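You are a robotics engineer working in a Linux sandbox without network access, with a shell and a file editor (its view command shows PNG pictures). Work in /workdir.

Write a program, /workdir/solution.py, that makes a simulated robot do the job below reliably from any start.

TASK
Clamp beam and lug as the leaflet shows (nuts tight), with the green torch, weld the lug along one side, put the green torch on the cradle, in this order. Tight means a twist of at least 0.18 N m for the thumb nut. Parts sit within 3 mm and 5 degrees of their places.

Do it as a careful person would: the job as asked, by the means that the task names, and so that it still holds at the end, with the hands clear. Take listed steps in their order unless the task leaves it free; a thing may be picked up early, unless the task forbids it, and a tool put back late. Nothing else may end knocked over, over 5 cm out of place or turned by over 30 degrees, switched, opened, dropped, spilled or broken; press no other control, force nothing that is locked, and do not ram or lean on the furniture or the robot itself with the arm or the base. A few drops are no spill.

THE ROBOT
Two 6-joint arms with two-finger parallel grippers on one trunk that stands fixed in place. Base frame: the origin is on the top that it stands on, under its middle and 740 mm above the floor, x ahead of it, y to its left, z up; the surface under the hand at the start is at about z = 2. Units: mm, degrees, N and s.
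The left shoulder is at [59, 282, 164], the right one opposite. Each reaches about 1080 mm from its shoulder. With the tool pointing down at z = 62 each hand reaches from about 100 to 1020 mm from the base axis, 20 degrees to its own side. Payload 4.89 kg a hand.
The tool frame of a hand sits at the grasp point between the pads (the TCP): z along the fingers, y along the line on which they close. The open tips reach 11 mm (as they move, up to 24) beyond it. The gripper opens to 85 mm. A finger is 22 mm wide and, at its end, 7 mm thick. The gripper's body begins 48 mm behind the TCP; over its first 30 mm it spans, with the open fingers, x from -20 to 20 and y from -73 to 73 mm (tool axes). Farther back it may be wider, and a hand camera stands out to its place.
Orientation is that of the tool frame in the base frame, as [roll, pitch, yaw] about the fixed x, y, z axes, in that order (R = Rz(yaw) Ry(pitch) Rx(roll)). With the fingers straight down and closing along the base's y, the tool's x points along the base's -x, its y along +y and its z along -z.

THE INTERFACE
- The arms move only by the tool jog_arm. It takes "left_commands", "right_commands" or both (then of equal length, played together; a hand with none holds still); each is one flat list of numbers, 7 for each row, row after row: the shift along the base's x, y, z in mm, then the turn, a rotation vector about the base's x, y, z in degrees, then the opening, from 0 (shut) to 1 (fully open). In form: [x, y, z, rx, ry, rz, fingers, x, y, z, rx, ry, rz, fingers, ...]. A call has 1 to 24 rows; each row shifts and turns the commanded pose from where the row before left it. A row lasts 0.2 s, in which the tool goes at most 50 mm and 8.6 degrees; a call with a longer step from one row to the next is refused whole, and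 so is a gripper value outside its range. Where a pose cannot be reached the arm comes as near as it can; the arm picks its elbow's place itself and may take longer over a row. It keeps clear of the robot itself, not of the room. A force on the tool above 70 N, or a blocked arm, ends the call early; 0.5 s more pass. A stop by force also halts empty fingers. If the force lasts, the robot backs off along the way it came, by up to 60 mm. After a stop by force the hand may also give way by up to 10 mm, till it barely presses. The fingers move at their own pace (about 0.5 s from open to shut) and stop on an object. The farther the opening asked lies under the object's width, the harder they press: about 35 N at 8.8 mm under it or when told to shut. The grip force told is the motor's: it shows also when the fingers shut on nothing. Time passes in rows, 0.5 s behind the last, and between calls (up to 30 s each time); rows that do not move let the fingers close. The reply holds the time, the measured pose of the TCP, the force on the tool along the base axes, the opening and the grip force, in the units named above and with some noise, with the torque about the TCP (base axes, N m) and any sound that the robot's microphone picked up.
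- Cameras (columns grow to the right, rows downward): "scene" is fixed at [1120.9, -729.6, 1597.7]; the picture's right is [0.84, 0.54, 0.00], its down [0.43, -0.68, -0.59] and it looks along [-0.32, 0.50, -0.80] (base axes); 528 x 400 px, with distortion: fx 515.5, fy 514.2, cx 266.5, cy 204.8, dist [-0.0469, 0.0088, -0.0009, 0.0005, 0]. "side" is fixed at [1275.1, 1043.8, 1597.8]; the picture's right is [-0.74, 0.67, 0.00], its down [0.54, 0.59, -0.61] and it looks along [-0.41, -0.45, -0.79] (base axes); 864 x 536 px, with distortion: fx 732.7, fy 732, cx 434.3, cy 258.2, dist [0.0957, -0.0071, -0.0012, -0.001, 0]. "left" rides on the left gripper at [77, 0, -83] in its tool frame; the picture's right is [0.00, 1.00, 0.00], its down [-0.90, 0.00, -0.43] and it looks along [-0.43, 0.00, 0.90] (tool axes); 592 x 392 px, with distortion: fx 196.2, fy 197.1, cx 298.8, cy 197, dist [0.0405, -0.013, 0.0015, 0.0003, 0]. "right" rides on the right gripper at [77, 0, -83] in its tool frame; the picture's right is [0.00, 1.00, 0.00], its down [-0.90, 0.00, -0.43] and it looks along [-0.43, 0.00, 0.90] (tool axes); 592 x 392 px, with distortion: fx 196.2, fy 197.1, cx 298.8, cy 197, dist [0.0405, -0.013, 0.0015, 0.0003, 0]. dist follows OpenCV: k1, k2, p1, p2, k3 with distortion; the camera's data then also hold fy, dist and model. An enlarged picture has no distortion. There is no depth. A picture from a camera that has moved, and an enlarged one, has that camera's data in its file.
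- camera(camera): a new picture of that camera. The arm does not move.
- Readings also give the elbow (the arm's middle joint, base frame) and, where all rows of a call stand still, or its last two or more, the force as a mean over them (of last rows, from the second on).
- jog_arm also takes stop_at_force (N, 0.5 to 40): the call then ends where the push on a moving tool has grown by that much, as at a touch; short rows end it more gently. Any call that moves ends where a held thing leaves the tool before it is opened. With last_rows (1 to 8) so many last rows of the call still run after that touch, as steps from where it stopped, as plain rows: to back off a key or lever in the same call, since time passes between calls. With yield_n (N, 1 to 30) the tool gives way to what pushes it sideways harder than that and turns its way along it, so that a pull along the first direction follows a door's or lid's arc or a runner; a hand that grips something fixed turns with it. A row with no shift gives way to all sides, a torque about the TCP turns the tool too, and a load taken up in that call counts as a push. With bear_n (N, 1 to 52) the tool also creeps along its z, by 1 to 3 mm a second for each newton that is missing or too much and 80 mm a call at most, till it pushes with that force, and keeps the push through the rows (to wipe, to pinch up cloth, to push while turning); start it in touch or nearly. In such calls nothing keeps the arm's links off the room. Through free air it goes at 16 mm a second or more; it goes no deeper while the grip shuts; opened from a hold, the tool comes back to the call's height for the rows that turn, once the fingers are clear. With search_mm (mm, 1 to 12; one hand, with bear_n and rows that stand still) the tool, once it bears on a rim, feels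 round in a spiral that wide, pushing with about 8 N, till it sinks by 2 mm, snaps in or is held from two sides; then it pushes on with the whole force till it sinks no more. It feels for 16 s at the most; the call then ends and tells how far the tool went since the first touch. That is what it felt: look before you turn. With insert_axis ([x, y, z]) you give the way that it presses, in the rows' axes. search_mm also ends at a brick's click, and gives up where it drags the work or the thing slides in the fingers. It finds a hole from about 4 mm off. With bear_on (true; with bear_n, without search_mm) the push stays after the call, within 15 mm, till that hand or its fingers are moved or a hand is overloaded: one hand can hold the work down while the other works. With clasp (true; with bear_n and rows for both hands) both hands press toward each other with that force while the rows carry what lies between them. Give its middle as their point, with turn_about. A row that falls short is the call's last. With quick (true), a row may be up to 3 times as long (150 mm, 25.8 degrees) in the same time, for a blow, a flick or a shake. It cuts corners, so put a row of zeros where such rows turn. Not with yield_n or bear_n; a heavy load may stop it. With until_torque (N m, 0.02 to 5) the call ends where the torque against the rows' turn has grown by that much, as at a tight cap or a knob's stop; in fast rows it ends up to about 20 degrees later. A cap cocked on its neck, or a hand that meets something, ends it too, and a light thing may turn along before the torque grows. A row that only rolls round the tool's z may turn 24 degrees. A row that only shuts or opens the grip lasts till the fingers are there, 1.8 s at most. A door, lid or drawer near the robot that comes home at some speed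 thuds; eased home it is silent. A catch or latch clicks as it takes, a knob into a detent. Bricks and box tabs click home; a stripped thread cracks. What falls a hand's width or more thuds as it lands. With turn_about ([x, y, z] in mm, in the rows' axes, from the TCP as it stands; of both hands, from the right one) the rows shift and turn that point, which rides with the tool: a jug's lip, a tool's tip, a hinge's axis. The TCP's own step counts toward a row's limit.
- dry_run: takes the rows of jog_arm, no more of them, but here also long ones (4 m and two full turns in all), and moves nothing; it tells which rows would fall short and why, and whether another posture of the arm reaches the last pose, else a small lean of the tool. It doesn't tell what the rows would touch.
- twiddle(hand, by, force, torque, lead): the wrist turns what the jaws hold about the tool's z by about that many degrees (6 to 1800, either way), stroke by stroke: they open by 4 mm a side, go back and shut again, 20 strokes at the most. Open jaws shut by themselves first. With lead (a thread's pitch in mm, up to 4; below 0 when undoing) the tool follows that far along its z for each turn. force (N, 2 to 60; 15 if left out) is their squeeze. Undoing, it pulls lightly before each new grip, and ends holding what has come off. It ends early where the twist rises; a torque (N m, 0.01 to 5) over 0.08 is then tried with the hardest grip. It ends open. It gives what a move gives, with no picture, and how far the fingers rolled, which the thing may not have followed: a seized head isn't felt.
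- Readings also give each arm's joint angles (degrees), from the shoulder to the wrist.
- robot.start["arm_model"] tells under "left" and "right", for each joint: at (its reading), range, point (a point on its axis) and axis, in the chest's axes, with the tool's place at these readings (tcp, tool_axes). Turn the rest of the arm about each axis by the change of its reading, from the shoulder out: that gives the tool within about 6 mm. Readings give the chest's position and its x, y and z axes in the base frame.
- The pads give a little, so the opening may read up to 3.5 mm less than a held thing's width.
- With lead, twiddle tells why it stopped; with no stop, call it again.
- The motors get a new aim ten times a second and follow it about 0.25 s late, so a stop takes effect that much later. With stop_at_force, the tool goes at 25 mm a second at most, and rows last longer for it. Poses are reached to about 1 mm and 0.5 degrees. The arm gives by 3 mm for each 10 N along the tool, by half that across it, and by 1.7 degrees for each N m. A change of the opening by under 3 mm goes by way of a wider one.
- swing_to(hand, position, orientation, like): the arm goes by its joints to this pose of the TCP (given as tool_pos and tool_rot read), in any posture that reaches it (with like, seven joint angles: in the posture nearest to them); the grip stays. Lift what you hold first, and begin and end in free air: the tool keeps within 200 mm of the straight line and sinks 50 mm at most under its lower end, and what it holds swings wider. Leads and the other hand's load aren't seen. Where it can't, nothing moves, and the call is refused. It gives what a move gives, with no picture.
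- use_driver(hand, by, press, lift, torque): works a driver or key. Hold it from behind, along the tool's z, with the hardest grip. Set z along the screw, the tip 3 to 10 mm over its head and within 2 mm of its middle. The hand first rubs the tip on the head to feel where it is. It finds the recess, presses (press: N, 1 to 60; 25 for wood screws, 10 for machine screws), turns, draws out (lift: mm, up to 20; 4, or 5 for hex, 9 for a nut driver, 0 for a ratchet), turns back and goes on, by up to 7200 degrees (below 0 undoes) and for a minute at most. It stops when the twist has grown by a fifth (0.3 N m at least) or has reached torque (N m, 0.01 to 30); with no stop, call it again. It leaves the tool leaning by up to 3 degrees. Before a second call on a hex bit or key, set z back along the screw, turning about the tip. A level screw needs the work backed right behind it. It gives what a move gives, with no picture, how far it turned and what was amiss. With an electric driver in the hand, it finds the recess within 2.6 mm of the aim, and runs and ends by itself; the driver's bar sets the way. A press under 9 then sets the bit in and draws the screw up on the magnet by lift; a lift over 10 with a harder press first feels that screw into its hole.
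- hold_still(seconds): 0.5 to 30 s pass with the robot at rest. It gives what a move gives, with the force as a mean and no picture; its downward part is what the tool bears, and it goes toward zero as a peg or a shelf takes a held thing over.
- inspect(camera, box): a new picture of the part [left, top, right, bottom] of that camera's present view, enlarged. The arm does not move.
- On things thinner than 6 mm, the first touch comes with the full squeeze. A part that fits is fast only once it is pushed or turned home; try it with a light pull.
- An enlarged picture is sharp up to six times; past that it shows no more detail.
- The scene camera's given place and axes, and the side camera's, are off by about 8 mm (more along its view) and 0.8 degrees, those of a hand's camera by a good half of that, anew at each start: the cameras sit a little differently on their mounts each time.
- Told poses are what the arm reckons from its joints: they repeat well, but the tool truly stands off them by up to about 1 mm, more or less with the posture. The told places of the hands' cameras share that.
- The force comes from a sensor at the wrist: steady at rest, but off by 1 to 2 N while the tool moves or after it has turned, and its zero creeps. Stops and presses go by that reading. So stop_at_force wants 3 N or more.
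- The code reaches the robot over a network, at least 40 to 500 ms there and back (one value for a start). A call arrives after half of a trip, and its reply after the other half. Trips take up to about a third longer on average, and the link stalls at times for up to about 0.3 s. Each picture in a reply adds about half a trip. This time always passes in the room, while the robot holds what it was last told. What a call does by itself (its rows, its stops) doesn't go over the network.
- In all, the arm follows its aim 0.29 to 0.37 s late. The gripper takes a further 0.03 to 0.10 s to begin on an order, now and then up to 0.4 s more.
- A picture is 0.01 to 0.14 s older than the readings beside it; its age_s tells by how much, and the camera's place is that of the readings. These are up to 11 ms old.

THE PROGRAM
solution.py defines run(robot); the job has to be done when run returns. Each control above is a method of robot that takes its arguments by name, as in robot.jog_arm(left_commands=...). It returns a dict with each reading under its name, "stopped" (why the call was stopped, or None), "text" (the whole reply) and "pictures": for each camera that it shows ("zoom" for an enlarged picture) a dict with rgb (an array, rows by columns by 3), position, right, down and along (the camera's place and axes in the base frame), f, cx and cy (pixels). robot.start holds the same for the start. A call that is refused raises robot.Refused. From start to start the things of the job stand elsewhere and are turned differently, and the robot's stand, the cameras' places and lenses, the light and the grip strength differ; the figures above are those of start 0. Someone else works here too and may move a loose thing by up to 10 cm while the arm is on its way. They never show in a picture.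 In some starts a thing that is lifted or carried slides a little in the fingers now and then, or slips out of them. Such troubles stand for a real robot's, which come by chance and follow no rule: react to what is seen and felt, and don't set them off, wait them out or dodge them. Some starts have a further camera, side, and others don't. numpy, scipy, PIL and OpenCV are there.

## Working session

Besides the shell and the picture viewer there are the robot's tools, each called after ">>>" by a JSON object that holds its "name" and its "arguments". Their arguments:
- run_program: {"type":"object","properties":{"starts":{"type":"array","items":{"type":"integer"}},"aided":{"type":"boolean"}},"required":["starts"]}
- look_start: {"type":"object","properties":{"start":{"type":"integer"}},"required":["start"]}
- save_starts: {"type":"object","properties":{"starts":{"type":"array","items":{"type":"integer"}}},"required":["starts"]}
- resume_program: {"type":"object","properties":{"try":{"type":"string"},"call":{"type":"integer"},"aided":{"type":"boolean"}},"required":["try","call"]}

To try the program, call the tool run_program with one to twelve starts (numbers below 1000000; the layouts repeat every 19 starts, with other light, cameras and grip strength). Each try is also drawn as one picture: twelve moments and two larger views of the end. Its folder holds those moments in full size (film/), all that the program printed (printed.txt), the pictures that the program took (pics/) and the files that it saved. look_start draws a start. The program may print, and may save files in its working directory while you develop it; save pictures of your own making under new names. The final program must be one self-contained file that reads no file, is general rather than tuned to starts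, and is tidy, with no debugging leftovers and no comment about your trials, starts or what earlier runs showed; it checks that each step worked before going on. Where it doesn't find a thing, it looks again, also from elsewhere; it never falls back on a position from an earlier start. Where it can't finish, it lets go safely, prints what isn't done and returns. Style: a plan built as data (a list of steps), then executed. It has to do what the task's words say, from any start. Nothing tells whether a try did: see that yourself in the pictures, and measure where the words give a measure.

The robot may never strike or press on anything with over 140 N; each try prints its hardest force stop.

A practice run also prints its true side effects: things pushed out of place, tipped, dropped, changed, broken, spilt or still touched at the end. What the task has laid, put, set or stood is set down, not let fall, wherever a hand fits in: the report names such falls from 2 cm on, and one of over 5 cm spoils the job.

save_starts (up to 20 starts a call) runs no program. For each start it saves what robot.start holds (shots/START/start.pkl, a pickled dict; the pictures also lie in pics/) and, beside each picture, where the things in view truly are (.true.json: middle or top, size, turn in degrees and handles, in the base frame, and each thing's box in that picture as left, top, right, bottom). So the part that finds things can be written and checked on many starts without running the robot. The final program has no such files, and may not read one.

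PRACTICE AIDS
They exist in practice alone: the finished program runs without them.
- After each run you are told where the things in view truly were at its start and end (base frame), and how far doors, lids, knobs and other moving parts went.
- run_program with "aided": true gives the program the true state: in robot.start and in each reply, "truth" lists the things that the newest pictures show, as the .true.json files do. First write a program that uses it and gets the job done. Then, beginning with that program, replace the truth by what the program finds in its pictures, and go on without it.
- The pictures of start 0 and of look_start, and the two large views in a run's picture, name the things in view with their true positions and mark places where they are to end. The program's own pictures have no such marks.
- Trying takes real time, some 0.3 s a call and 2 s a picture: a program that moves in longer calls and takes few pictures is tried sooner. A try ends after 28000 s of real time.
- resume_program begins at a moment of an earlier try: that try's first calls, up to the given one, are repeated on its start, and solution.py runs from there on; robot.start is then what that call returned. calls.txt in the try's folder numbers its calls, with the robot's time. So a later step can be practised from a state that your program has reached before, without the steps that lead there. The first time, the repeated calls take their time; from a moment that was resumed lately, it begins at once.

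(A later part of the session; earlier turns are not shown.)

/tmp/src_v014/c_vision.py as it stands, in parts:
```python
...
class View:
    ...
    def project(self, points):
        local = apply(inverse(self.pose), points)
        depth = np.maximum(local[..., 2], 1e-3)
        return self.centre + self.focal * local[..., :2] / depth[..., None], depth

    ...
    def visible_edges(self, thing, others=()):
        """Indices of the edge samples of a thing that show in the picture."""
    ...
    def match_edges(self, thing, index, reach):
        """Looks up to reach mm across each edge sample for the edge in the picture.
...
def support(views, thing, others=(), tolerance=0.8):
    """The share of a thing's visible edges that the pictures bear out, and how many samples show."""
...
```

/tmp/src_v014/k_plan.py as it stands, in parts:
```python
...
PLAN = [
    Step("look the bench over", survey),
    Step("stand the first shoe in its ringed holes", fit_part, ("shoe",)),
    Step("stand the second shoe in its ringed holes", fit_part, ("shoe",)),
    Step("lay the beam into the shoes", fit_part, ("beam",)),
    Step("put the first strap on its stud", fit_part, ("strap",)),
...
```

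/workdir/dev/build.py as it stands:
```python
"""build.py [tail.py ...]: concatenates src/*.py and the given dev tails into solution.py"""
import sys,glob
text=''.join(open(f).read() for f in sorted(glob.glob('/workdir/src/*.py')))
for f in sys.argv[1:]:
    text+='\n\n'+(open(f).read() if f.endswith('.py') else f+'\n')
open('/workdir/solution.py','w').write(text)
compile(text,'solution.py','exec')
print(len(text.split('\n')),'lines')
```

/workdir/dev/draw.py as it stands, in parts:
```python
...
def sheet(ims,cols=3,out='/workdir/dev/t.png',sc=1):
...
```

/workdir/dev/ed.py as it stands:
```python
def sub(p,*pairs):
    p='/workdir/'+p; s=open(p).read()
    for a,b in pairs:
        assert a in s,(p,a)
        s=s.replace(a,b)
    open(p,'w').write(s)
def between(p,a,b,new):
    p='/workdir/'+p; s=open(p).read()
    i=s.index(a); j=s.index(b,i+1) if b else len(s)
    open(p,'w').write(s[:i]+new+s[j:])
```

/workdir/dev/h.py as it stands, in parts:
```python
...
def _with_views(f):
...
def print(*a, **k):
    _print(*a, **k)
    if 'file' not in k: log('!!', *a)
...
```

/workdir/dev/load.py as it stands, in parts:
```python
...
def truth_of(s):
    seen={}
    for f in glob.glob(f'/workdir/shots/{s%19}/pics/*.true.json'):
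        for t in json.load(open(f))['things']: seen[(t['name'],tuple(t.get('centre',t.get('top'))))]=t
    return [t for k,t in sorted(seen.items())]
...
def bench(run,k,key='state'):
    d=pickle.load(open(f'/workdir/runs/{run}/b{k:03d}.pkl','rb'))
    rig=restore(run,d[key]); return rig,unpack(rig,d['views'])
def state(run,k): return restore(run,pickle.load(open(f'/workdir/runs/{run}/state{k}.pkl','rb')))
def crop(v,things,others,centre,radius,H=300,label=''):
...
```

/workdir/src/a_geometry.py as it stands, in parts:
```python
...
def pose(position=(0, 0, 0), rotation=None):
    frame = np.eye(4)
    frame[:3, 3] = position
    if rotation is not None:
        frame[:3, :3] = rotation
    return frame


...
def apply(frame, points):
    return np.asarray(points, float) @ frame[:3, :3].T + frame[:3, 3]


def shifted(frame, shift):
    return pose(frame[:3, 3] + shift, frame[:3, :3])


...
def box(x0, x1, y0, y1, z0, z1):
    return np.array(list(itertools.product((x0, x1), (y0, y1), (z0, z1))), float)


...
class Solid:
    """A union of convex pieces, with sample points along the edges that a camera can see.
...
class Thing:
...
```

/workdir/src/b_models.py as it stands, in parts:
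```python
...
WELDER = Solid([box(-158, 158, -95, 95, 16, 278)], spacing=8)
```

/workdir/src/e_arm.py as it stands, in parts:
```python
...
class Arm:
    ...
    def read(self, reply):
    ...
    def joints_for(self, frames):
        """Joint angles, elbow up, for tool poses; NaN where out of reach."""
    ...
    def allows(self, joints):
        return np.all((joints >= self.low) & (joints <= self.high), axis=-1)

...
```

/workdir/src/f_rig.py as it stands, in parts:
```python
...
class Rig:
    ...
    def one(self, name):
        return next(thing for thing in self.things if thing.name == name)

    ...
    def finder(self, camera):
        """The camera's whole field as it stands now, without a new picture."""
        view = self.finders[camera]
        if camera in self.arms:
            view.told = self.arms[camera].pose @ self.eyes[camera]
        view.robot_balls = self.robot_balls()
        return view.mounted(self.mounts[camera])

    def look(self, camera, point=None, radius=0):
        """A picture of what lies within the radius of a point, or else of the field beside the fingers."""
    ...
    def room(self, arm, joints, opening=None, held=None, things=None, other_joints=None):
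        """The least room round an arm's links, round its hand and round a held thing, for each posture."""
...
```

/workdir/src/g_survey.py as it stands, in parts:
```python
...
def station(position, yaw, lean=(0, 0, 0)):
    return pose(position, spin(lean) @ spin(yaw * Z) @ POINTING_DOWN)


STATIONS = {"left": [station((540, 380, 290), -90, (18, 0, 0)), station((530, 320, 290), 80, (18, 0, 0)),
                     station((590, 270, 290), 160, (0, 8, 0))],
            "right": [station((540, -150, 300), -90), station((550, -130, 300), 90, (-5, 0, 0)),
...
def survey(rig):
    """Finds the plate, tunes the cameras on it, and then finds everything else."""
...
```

```bash
cd /workdir && for r in runs/014_* runs/015_*; do echo -n "$r "; grep -m1 "find welder" $r/log.txt; done; cat > /tmp/w.py <<'E'
exec(open('/workdir/dev/load.py').read())
for s in (0,1,2,17):
    print(s,[ (t['name'],t.get('centre',t.get('top')),t.get('size'),t.get('yaw')) for t in truth_of(s) if 'weld' in t['name'] or 'switch' in t['name'] or 'plate' in t['name']])
rig,views=bench('015_start36',1,'end')
print([v.camera for v in views])
ims=[]
for v in views:
    im=v.rgb[...,::-1].copy(); ims.append(cv2.resize(im,(int(300*1.51),300)))
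sheet(ims,4)
E
python /tmp/w.py
```

```text
runs/014_start38  find welder True 13 views [116.9 823.1   0. ] h1.7 t0.0 0.55/301 2s
runs/014_start4  find welder True 13 views [175.  783.9   0. ] h93.8 t0.0 0.52/319 2s
runs/014_start40  find welder True 13 views [176.6 785.4  -0. ] h93.2 t0.0 0.49/306 2s
runs/014_start45  find welder True 13 views [120.8 774.3   0. ] h1.3 t0.0 0.51/453 2s
runs/014_start46  find welder True 13 views [125.7 825.5  -0. ] h179.2 t0.0 0.61/651 2s
runs/014_start48  find welder False 13 views  2s
runs/014_start49  find welder True 13 views [178.6 780.3   0. ] h91.3 t0.0 0.56/314 2s
runs/014_start50  find welder True 13 views [120.  724.5   0. ] h1.1 t0.0 0.47/608 2s
runs/014_start53  find welder True 13 views [118.8 825.4   0. ] h1.3 t0.0 0.61/425 1s
runs/014_start54  find welder True 13 views [126.4 822.8  -0. ] h179.9 t0.0 0.66/255 1s
runs/014_start55  find welder True 13 views [120.4 772.7  -0. ] h1.4 t0.0 0.54/339 2s
runs/014_start56  find welder True 13 views [119.5 821.7   0. ] h-0.3 t0.0 0.49/255 1s
runs/015_start36  find welder False 13 views  2s
runs/015_start57  find welder True 13 views [119.1 822.4   0. ] h-1.4 t0.0 0.52/185 2s
runs/015_start58  find welder True 13 views [128.9 820.1   0. ] h178.5 t0.0 0.61/220 1s
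runs/015_start59  find welder True 13 views [117.6 722.   -0. ] h1.6 t0.0 0.54/411 2s
runs/015_start60  find welder True 13 views [125.  822.8   0. ] h0.2 t0.0 0.63/214 1s
runs/015_start61  find welder True 13 views [119.7 723.8  -0. ] h1.3 t0.0 0.55/595 1s
runs/015_start62  find welder True 13 views [119.5 821.8   0. ] h-0.8 t0.0 0.55/244 2s
runs/015_start64  find welder True 13 views [117.9 773.6   0. ] h1.6 t0.0 0.51/511 2s
runs/015_start65  find welder True 13 views [119.9 820.7   0. ] h1.5 t0.0 0.71/219 1s
runs/015_start74  find welder True 13 views [119.1 771.    0. ] h-0.1 t0.0 0.49/323 2s
0 []
1 []
2 [('bench welder switch', [296.0, 682.0, 188.0], None, None), ('weld card', [191.0, 230.0, 84.0], [270.0, 117.0, 169.0], 90.0)]
17 [('weld card', [191.0, 280.0, 84.0], [270.0, 117.0, 169.0], 90.0)]
['left', 'right', 'scene', 'scene', 'side', 'side', 'left', 'left', 'left', 'right', 'right', 'right', 'right']
```

View /workdir/dev/t.png

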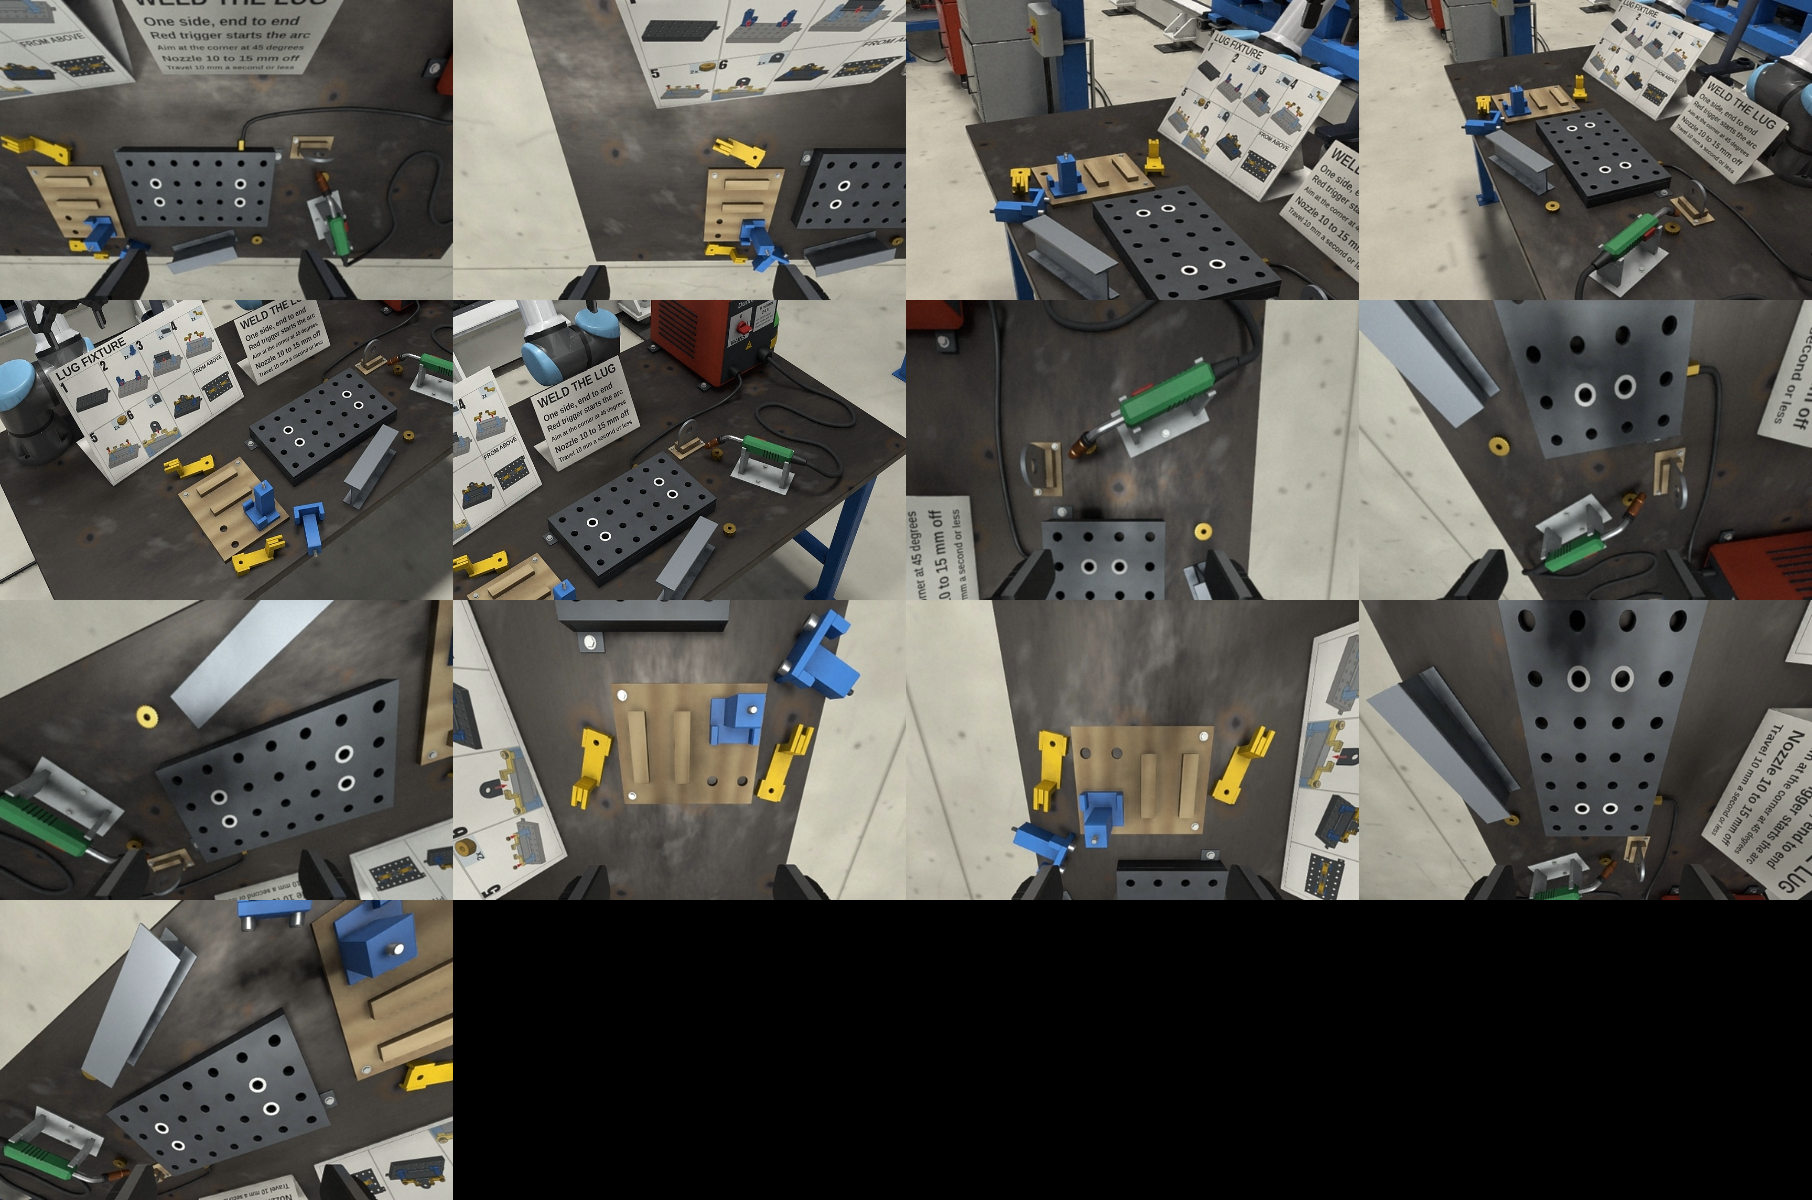

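View /workdir/start0/pics/000_side.png

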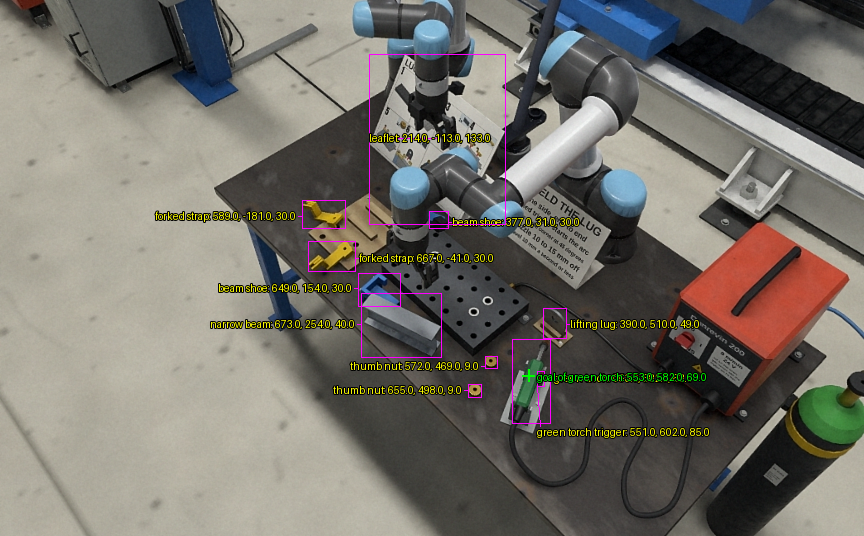

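```bash
cd /workdir && cat > /tmp/w.py <<'E'
exec(open('/workdir/dev/load.py').read())
rig=state('015_start57',1); a=rig.arms['left']; w=rig.one('welder')
for pos,yaw,lean in (((530,400,330),125,(32,24,0)),((530,400,350),125,(36,26,0)),((540,420,400),125,(32,24,0)),((540,420,400),125,(28,24,0)),((560,420,420),130,(28,28,0))):
    f=station(pos,yaw,lean); q=a.joints_for(f)[0]
    a.pose=f; a.joints=q; v=rig.finder('left')
    out=[]
    for dy in (0,-100):
        px=v.project(apply(shifted(w.pose,dy*Y),w.solid.corners))[0]; out.append((px.min(0).round(),px.max(0).round()))
    print(pos,yaw,lean,q.round(),a.allows(q),out,rig.room(a,q[None]).ravel().round())
print(v.size*[0.16,0],v.size*[0.84,0.68])
E
python /tmp/w.py
```

```text
(530, 400, 330) 125 (32, 24, 0) [  1.  12.  81.  65. 120. 134.] True [(array([269., 173.]), array([377., 270.])), (array([286., 157.]), array([405., 268.]))] [40. 40. 40.]
(530, 400, 350) 125 (36, 26, 0) [  2.  13.  77.  59. 123. 137.] True [(array([271., 154.]), array([375., 251.])), (array([287., 138.]), array([403., 249.]))] [40. 40. 40.]
(540, 420, 400) 125 (32, 24, 0) [ -1.  13.  70.  56. 121. 132.] True [(array([276., 152.]), array([380., 252.])), (array([292., 134.]), array([407., 249.]))] [40. 40. 40.]
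(540, 420, 400) 125 (28, 24, 0) [ -2.  12.  69.  57. 118. 129.] True [(array([272., 162.]), array([376., 261.])), (array([287., 144.]), array([403., 257.]))] [40. 40. 40.]
(560, 420, 420) 130 (28, 28, 0) [ -2.  19.  58.  48. 118. 135.] True [(array([263., 152.]), array([361., 250.])), (array([280., 135.]), array([386., 245.]))] [40. 40. 40.]
[94.72  0.  ] [497.28 266.56]
```

```bash
cd /workdir && python - <<'E'
exec(open('dev/ed.py').read())
sub('src/g_survey.py',("""                     station((590, 270, 290), 160, (0, 8, 0))],""","""                     station((530, 400, 370), 125, (38, 26, 0)), station((590, 270, 290), 160, (0, 8, 0))],"""))
E
cat > /tmp/tail.py <<'E'
def _more(rig):
    survey(rig)
    p = rig.one('plate').pose[:3,3] + [-370, 572, 150]
    for c in rig.finders:
        if c not in rig.arms: rig.look(c, p, 280)
PLAN[0].action = _with_views(_more)
E
python dev/build.py dev/h.py /tmp/tail.py "LAST=1"
```

```text
2112 lines
```

>>> {"name": "run_program", "arguments": {"starts": [36,48,4]}}

```text
start 36: the program ran to its end; ended at 79 s after 30 calls; force stops 0; side effects: none; picture: runs/016_start36/film.png
truly, at the start (base frame, mm): beam shoe middle [723.0, -21.0, 30.0], turned 178.0 degrees; forked strap middle [693.0, -148.0, 24.0], turned -104.0 degrees; beam shoe middle [610.0, -84.0, 61.0], turned 90.0 degrees; forked strap middle [389.0, -153.0, 24.0], turned 69.0 degrees; narrow beam middle [684.0, 197.0, 40.0], turned 110.0 degrees; lifting lug middle [390.0, 460.0, 49.0], turned 90.0 degrees; thumb nut middle [659.0, 354.0, 9.0], turned 34.0 degrees; thumb nut middle [462.0, 500.0, 9.0], turned 179.0 degrees; green torch middle [553.0, 532.0, 63.0], turned 115.0 degrees; cradle top [553.0, 532.0, 69.0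], turned 115.0 degrees; green torch trigger middle [551.0, 552.0, 85.0], slid to -0.0 (shut 0.0, open 5.0); leaflet middle [189.0, -130.0, 133.0], turned 96.0 degrees
truly, at the end (base frame, mm): beam shoe middle [723.0, -21.0, 30.0], turned 178.0 degrees; forked strap middle [693.0, -148.0, 24.0], turned -104.0 degrees; beam shoe middle [610.0, -84.0, 61.0], turned 90.0 degrees; forked strap middle [389.0, -153.0, 24.0], turned 69.0 degrees; narrow beam middle [684.0, 197.0, 40.0], turned 110.0 degrees; lifting lug middle [390.0, 460.0, 49.0], turned 90.0 degrees; thumb nut middle [659.0, 354.0, 9.0], turned 34.0 degrees; thumb nut middle [462.0, 500.0, 9.0], turned 179.0 degrees; green torch middle [553.0, 532.0, 63.0], turned 115.0 degrees; cradle top [553.0, 532.0, 69.0], turned 115.0 degrees; leaflet middle [189.0, -130.0, 133.0], turned 96.0 degrees; weld card middle [191.0, 280.0, 84.0], turned 90.0 degrees
truly, parts that move: green torch trigger slides from 0 (shut) to 5 (open) mm: -0 at the start, -0 to -0 on the way, -0 at the end; bench welder switch turns from 0 (shut) to 90 (open) degrees: 90 at the start, 90 to 90 on the way, 90 at the end

start 48: the program ran to its end; ended at 81 s after 30 calls; force stops 0; side effects: none; picture: runs/016_start48/film.png
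truly, at the start (base frame, mm): beam shoe middle [693.0, -154.0, 30.0], turned -91.0 degrees; forked strap middle [351.0, 118.0, 24.0], turned -101.0 degrees; beam shoe middle [610.0, -34.0, 61.0], turned 90.0 degrees; forked strap middle [380.0, -101.0, 24.0], turned -114.0 degrees; narrow beam middle [673.0, 171.0, 40.0], turned 125.0 degrees; lifting lug middle [390.0, 510.0, 49.0], turned 90.0 degrees; thumb nut middle [474.0, 474.0, 9.0], turned 139.0 degrees; thumb nut middle [443.0, 624.0, 9.0], turned -73.0 degrees; green torch middle [553.0, 582.0, 63.0], turned 115.0 degrees; cradle top [553.0, 582.0, 69.0], turned 115.0 degrees; green torch trigger middle [551.0, 602.0, 85.0], slid to -0.0 (shut 0.0, open 5.0); leaflet middle [184.0, -66.0, 133.0], turned 90.0 degrees
truly, at the end (base frame, mm): beam shoe middle [693.0, -154.0, 30.0], turned -91.0 degrees; forked strap middle [351.0, 118.0, 24.0], turned -101.0 degrees; beam shoe middle [610.0, -34.0, 61.0], turned 90.0 degrees; forked strap middle [380.0, -101.0, 24.0], turned -114.0 degrees; narrow beam middle [673.0, 171.0, 40.0], turned 125.0 degrees; lifting lug middle [390.0, 510.0, 49.0], turned 90.0 degrees; thumb nut middle [474.0, 474.0, 9.0], turned 139.0 degrees; thumb nut middle [443.0, 624.0, 9.0], turned -73.0 degrees; green torch middle [553.0, 582.0, 63.0], turned 115.0 degrees; cradle top [553.0, 582.0, 69.0], turned 115.0 degrees; weld card middle [191.0, 330.0, 84.0], turned 90.0 degrees; leaflet middle [184.0, -66.0, 133.0], turned 90.0 degrees
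truly, parts that move: green torch trigger slides from 0 (shut) to 5 (open) mm: -0 at the start, -0 to -0 on the way, -0 at the end

start 4: the program ran to its end; ended at 90 s after 30 calls; force stops 0; side effects: none; picture: runs/016_start4/film.png
truly, at the start (base frame, mm): beam shoe middle [659.0, -260.0, 61.0], turned 174.0 degrees; forked strap middle [374.0, -47.0, 24.0], turned -72.0 degrees; beam shoe middle [671.0, -70.0, 60.0], turned -74.0 degrees; forked strap middle [396.0, -198.0, 24.0], turned -148.0 degrees; narrow beam middle [686.0, 89.0, 40.0], turned 97.0 degrees; lifting lug middle [390.0, 410.0, 49.0], turned 90.0 degrees; thumb nut middle [693.0, 439.0, 9.0], turned 23.0 degrees; thumb nut middle [648.0, 283.0, 9.0], turned -74.0 degrees; green torch middle [553.0, 482.0, 63.0], turned 115.0 degrees; cradle top [553.0, 482.0, 69.0], turned 115.0 degrees; weld card middle [191.0, 230.0, 84.0], turned 90.0 degrees; leaflet middle [184.0, -143.0, 133.0], turned 91.0 degrees; green torch trigger middle [551.0, 502.0, 85.0], slid to -0.0 (shut 0.0, open 5.0); bench welder switch middle [296.0, 682.0, 188.0], turned to 90.0 degrees (shut 0.0, open 90.0)
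truly, at the end (base frame, mm): beam shoe middle [659.0, -260.0, 61.0], turned 174.0 degrees; forked strap middle [374.0, -47.0, 24.0], turned -72.0 degrees; beam shoe middle [671.0, -70.0, 60.0], turned -74.0 degrees; forked strap middle [396.0, -198.0, 24.0], turned -148.0 degrees; narrow beam middle [686.0, 89.0, 40.0], turned 97.0 degrees; lifting lug middle [390.0, 410.0, 49.0], turned 90.0 degrees; thumb nut middle [693.0, 439.0, 9.0], turned 23.0 degrees; thumb nut middle [648.0, 283.0, 9.0], turned -74.0 degrees; green torch middle [553.0, 482.0, 63.0], turned 115.0 degrees; cradle top [553.0, 482.0, 69.0], turned 115.0 degrees; leaflet middle [184.0, -143.0, 133.0], turned 91.0 degrees; weld card middle [191.0, 230.0, 84.0], turned 90.0 degrees
truly, parts that move: green torch trigger slides from 0 (shut) to 5 (open) mm: -0 at the start, -0 to -0 on the way, -0 at the end; bench welder switch turns from 0 (shut) to 90 (open) degrees: 90 at the start, 90 to 90 on the way, 90 at the end
```

```bash
cd /workdir && grep "find welder" runs/016*/log.txt; cat > /tmp/w.py <<'E'
exec(open('/workdir/dev/load.py').read())
ims=[]
for run in ('016_start36','016_start48','016_start4'):
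    rig,views=bench(run,1,'end')
    w=Thing('welder',WELDER,pose(rig.one('plate').pose[:3,3]+[-370,572,0]))
    lefts=[v for v in views if v.camera=='left']
    for v in [lefts[3],views[-1]]:
        ims.append(crop(v,[w],[],w.middle,260,400,run))
sheet(ims,2)
E
python /tmp/w.py
```

```text
runs/016_start36/log.txt: find welder True 14 views [119.9 771.4  -0. ] h2.1 t0.0 0.47/516 1s
runs/016_start4/log.txt: find welder True 14 views [119.1 721.6  -0. ] h2.1 t0.0 0.50/607 1s
runs/016_start48/log.txt: find welder True 14 views [129.3 821.7   0. ] h179.1 t0.0 0.60/509 1s
```

View /workdir/dev/t.png

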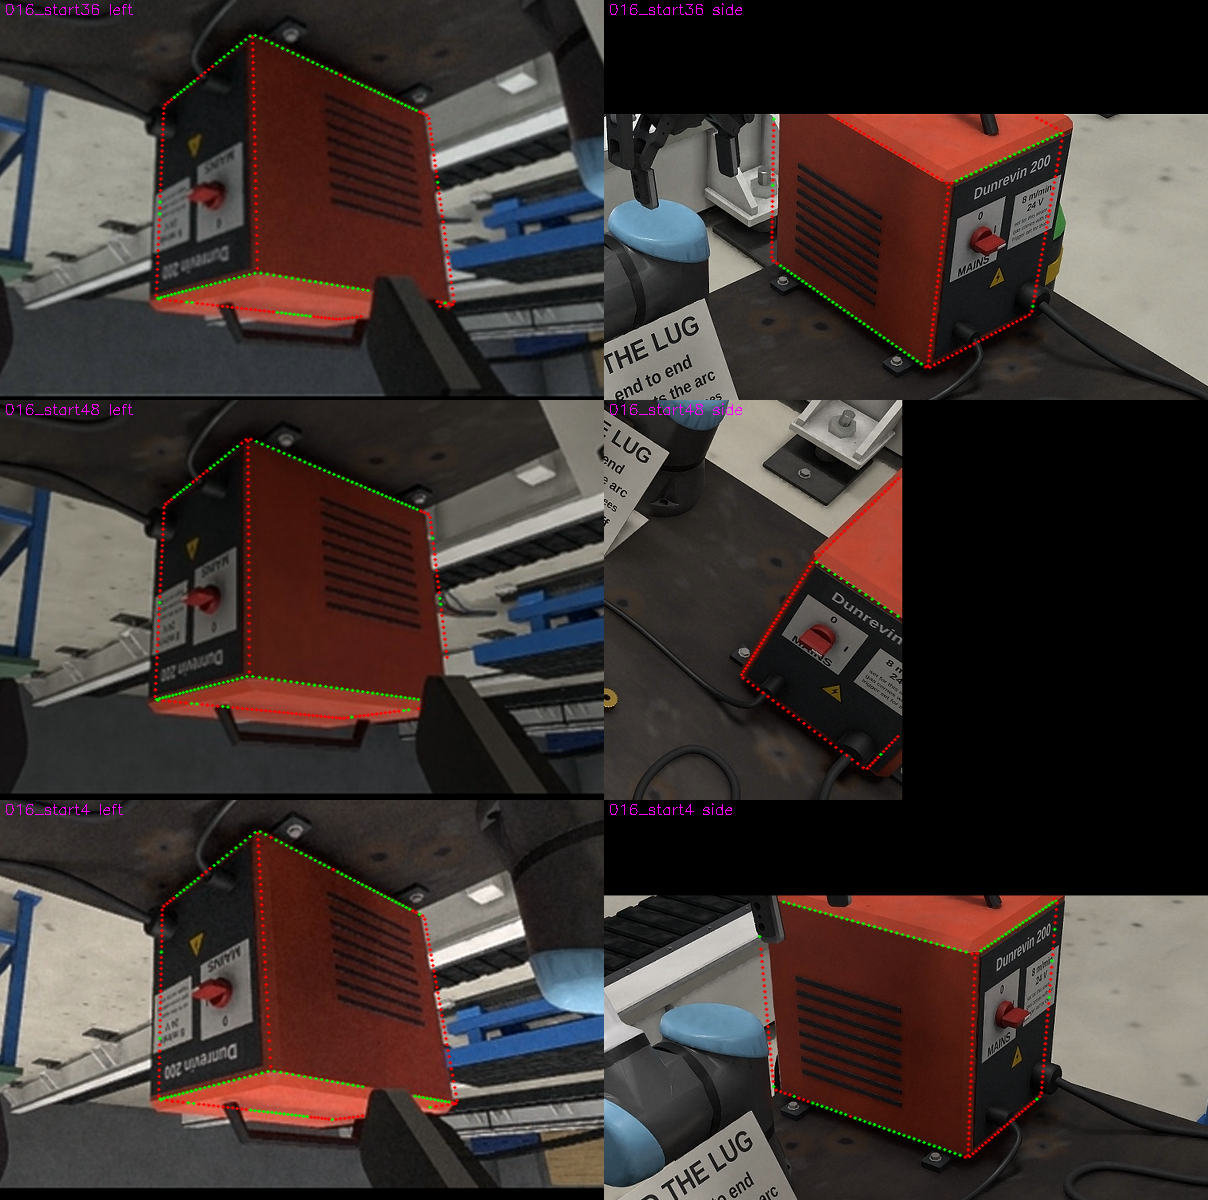

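```bash
cd /workdir && cat > /tmp/w.py <<'E'
exec(open('/workdir/dev/load.py').read())
data=[bench(run,1,'end') for run in ('016_start36','016_start48','016_start4')]
def solid(p):
    x0,x1,y0,y1,z0,z1,c=p
    return Solid([np.vstack([box(x0,x1,y0+c,y1-c,z0+c,z1-c),box(x0+c,x1-c,y0,y1,z0+c,z1-c),box(x0+c,x1-c,y0+c,y1-c,z0,z1)])],spacing=8)
def thing(rig,s): return Thing('welder',s,pose(rig.one('plate').pose[:3,3]+[-370,575,0]))
def score(p):
    s=solid(p); tot=0;n=0
    for rig,views in data:
        t=thing(rig,s)
        for v in views:
            i=v.visible_edges(t,[])
            if len(i)<4: continue
            _,_,m,c,ps=v.match_edges(t,i,4); tot+=np.sum(np.minimum(2*c,1)*np.exp(-(m/1.5/np.maximum(ps,1.2))**2)); n+=len(i)
    return tot/n
best=None
for p in ([-160,160,-100,100,8,288,10],[-155,160,-100,105,8,288,8],[-150,160,-95,105,8,288,12]):
    p=np.array(p,float); b=score(p)
    for st in (4,4,2,2,1):
        for k in range(7):
            for d in (-2*st,-st,st,2*st):
                q=p.copy(); q[k]+=d
                if q[6]<3: continue
                s=score(q)
                if s>b: b,p=s,q
    print(p,b,[support(v,thing(r,solid(p)),[],1.2) for r,v in data])
    if not best or b>best[0]: best=b,p
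p=best[1]; ims=[]
for rig,views in data:
    w=thing(rig,solid(p)); h=thing(rig,Solid([box(-90,90,-9,9,318,334),box(-90,-76,-9,9,280,320),box(76,90,-9,9,280,320)],spacing=6))
    lefts=[v for v in views if v.camera=='left']
    for v in [lefts[3],views[-1]]:
        ims.append(crop(v,[w,h],[],w.middle,260,400))
sheet(ims[:2]+ims[4:],2)
E
python /tmp/w.py
```

```text
[-153.  158. -100.  121.    9.  288.   10.] 0.6293090793424886 [(np.float32(0.70923537), 990), (np.float32(0.6033043), 1196), (np.float32(0.6501207), 1315)]
[-150.  161. -104.  116.   12.  290.   10.] 0.7261670502846268 [(np.float32(0.756284), 989), (np.float32(0.7233393), 1203), (np.float32(0.7223659), 1325)]
[-159.  156.  -97.  127.    4.  288.   12.] 0.5940923320977585 [(np.float32(0.5506361), 987), (np.float32(0.6155269), 1185), (np.float32(0.59986514), 1311)]
```

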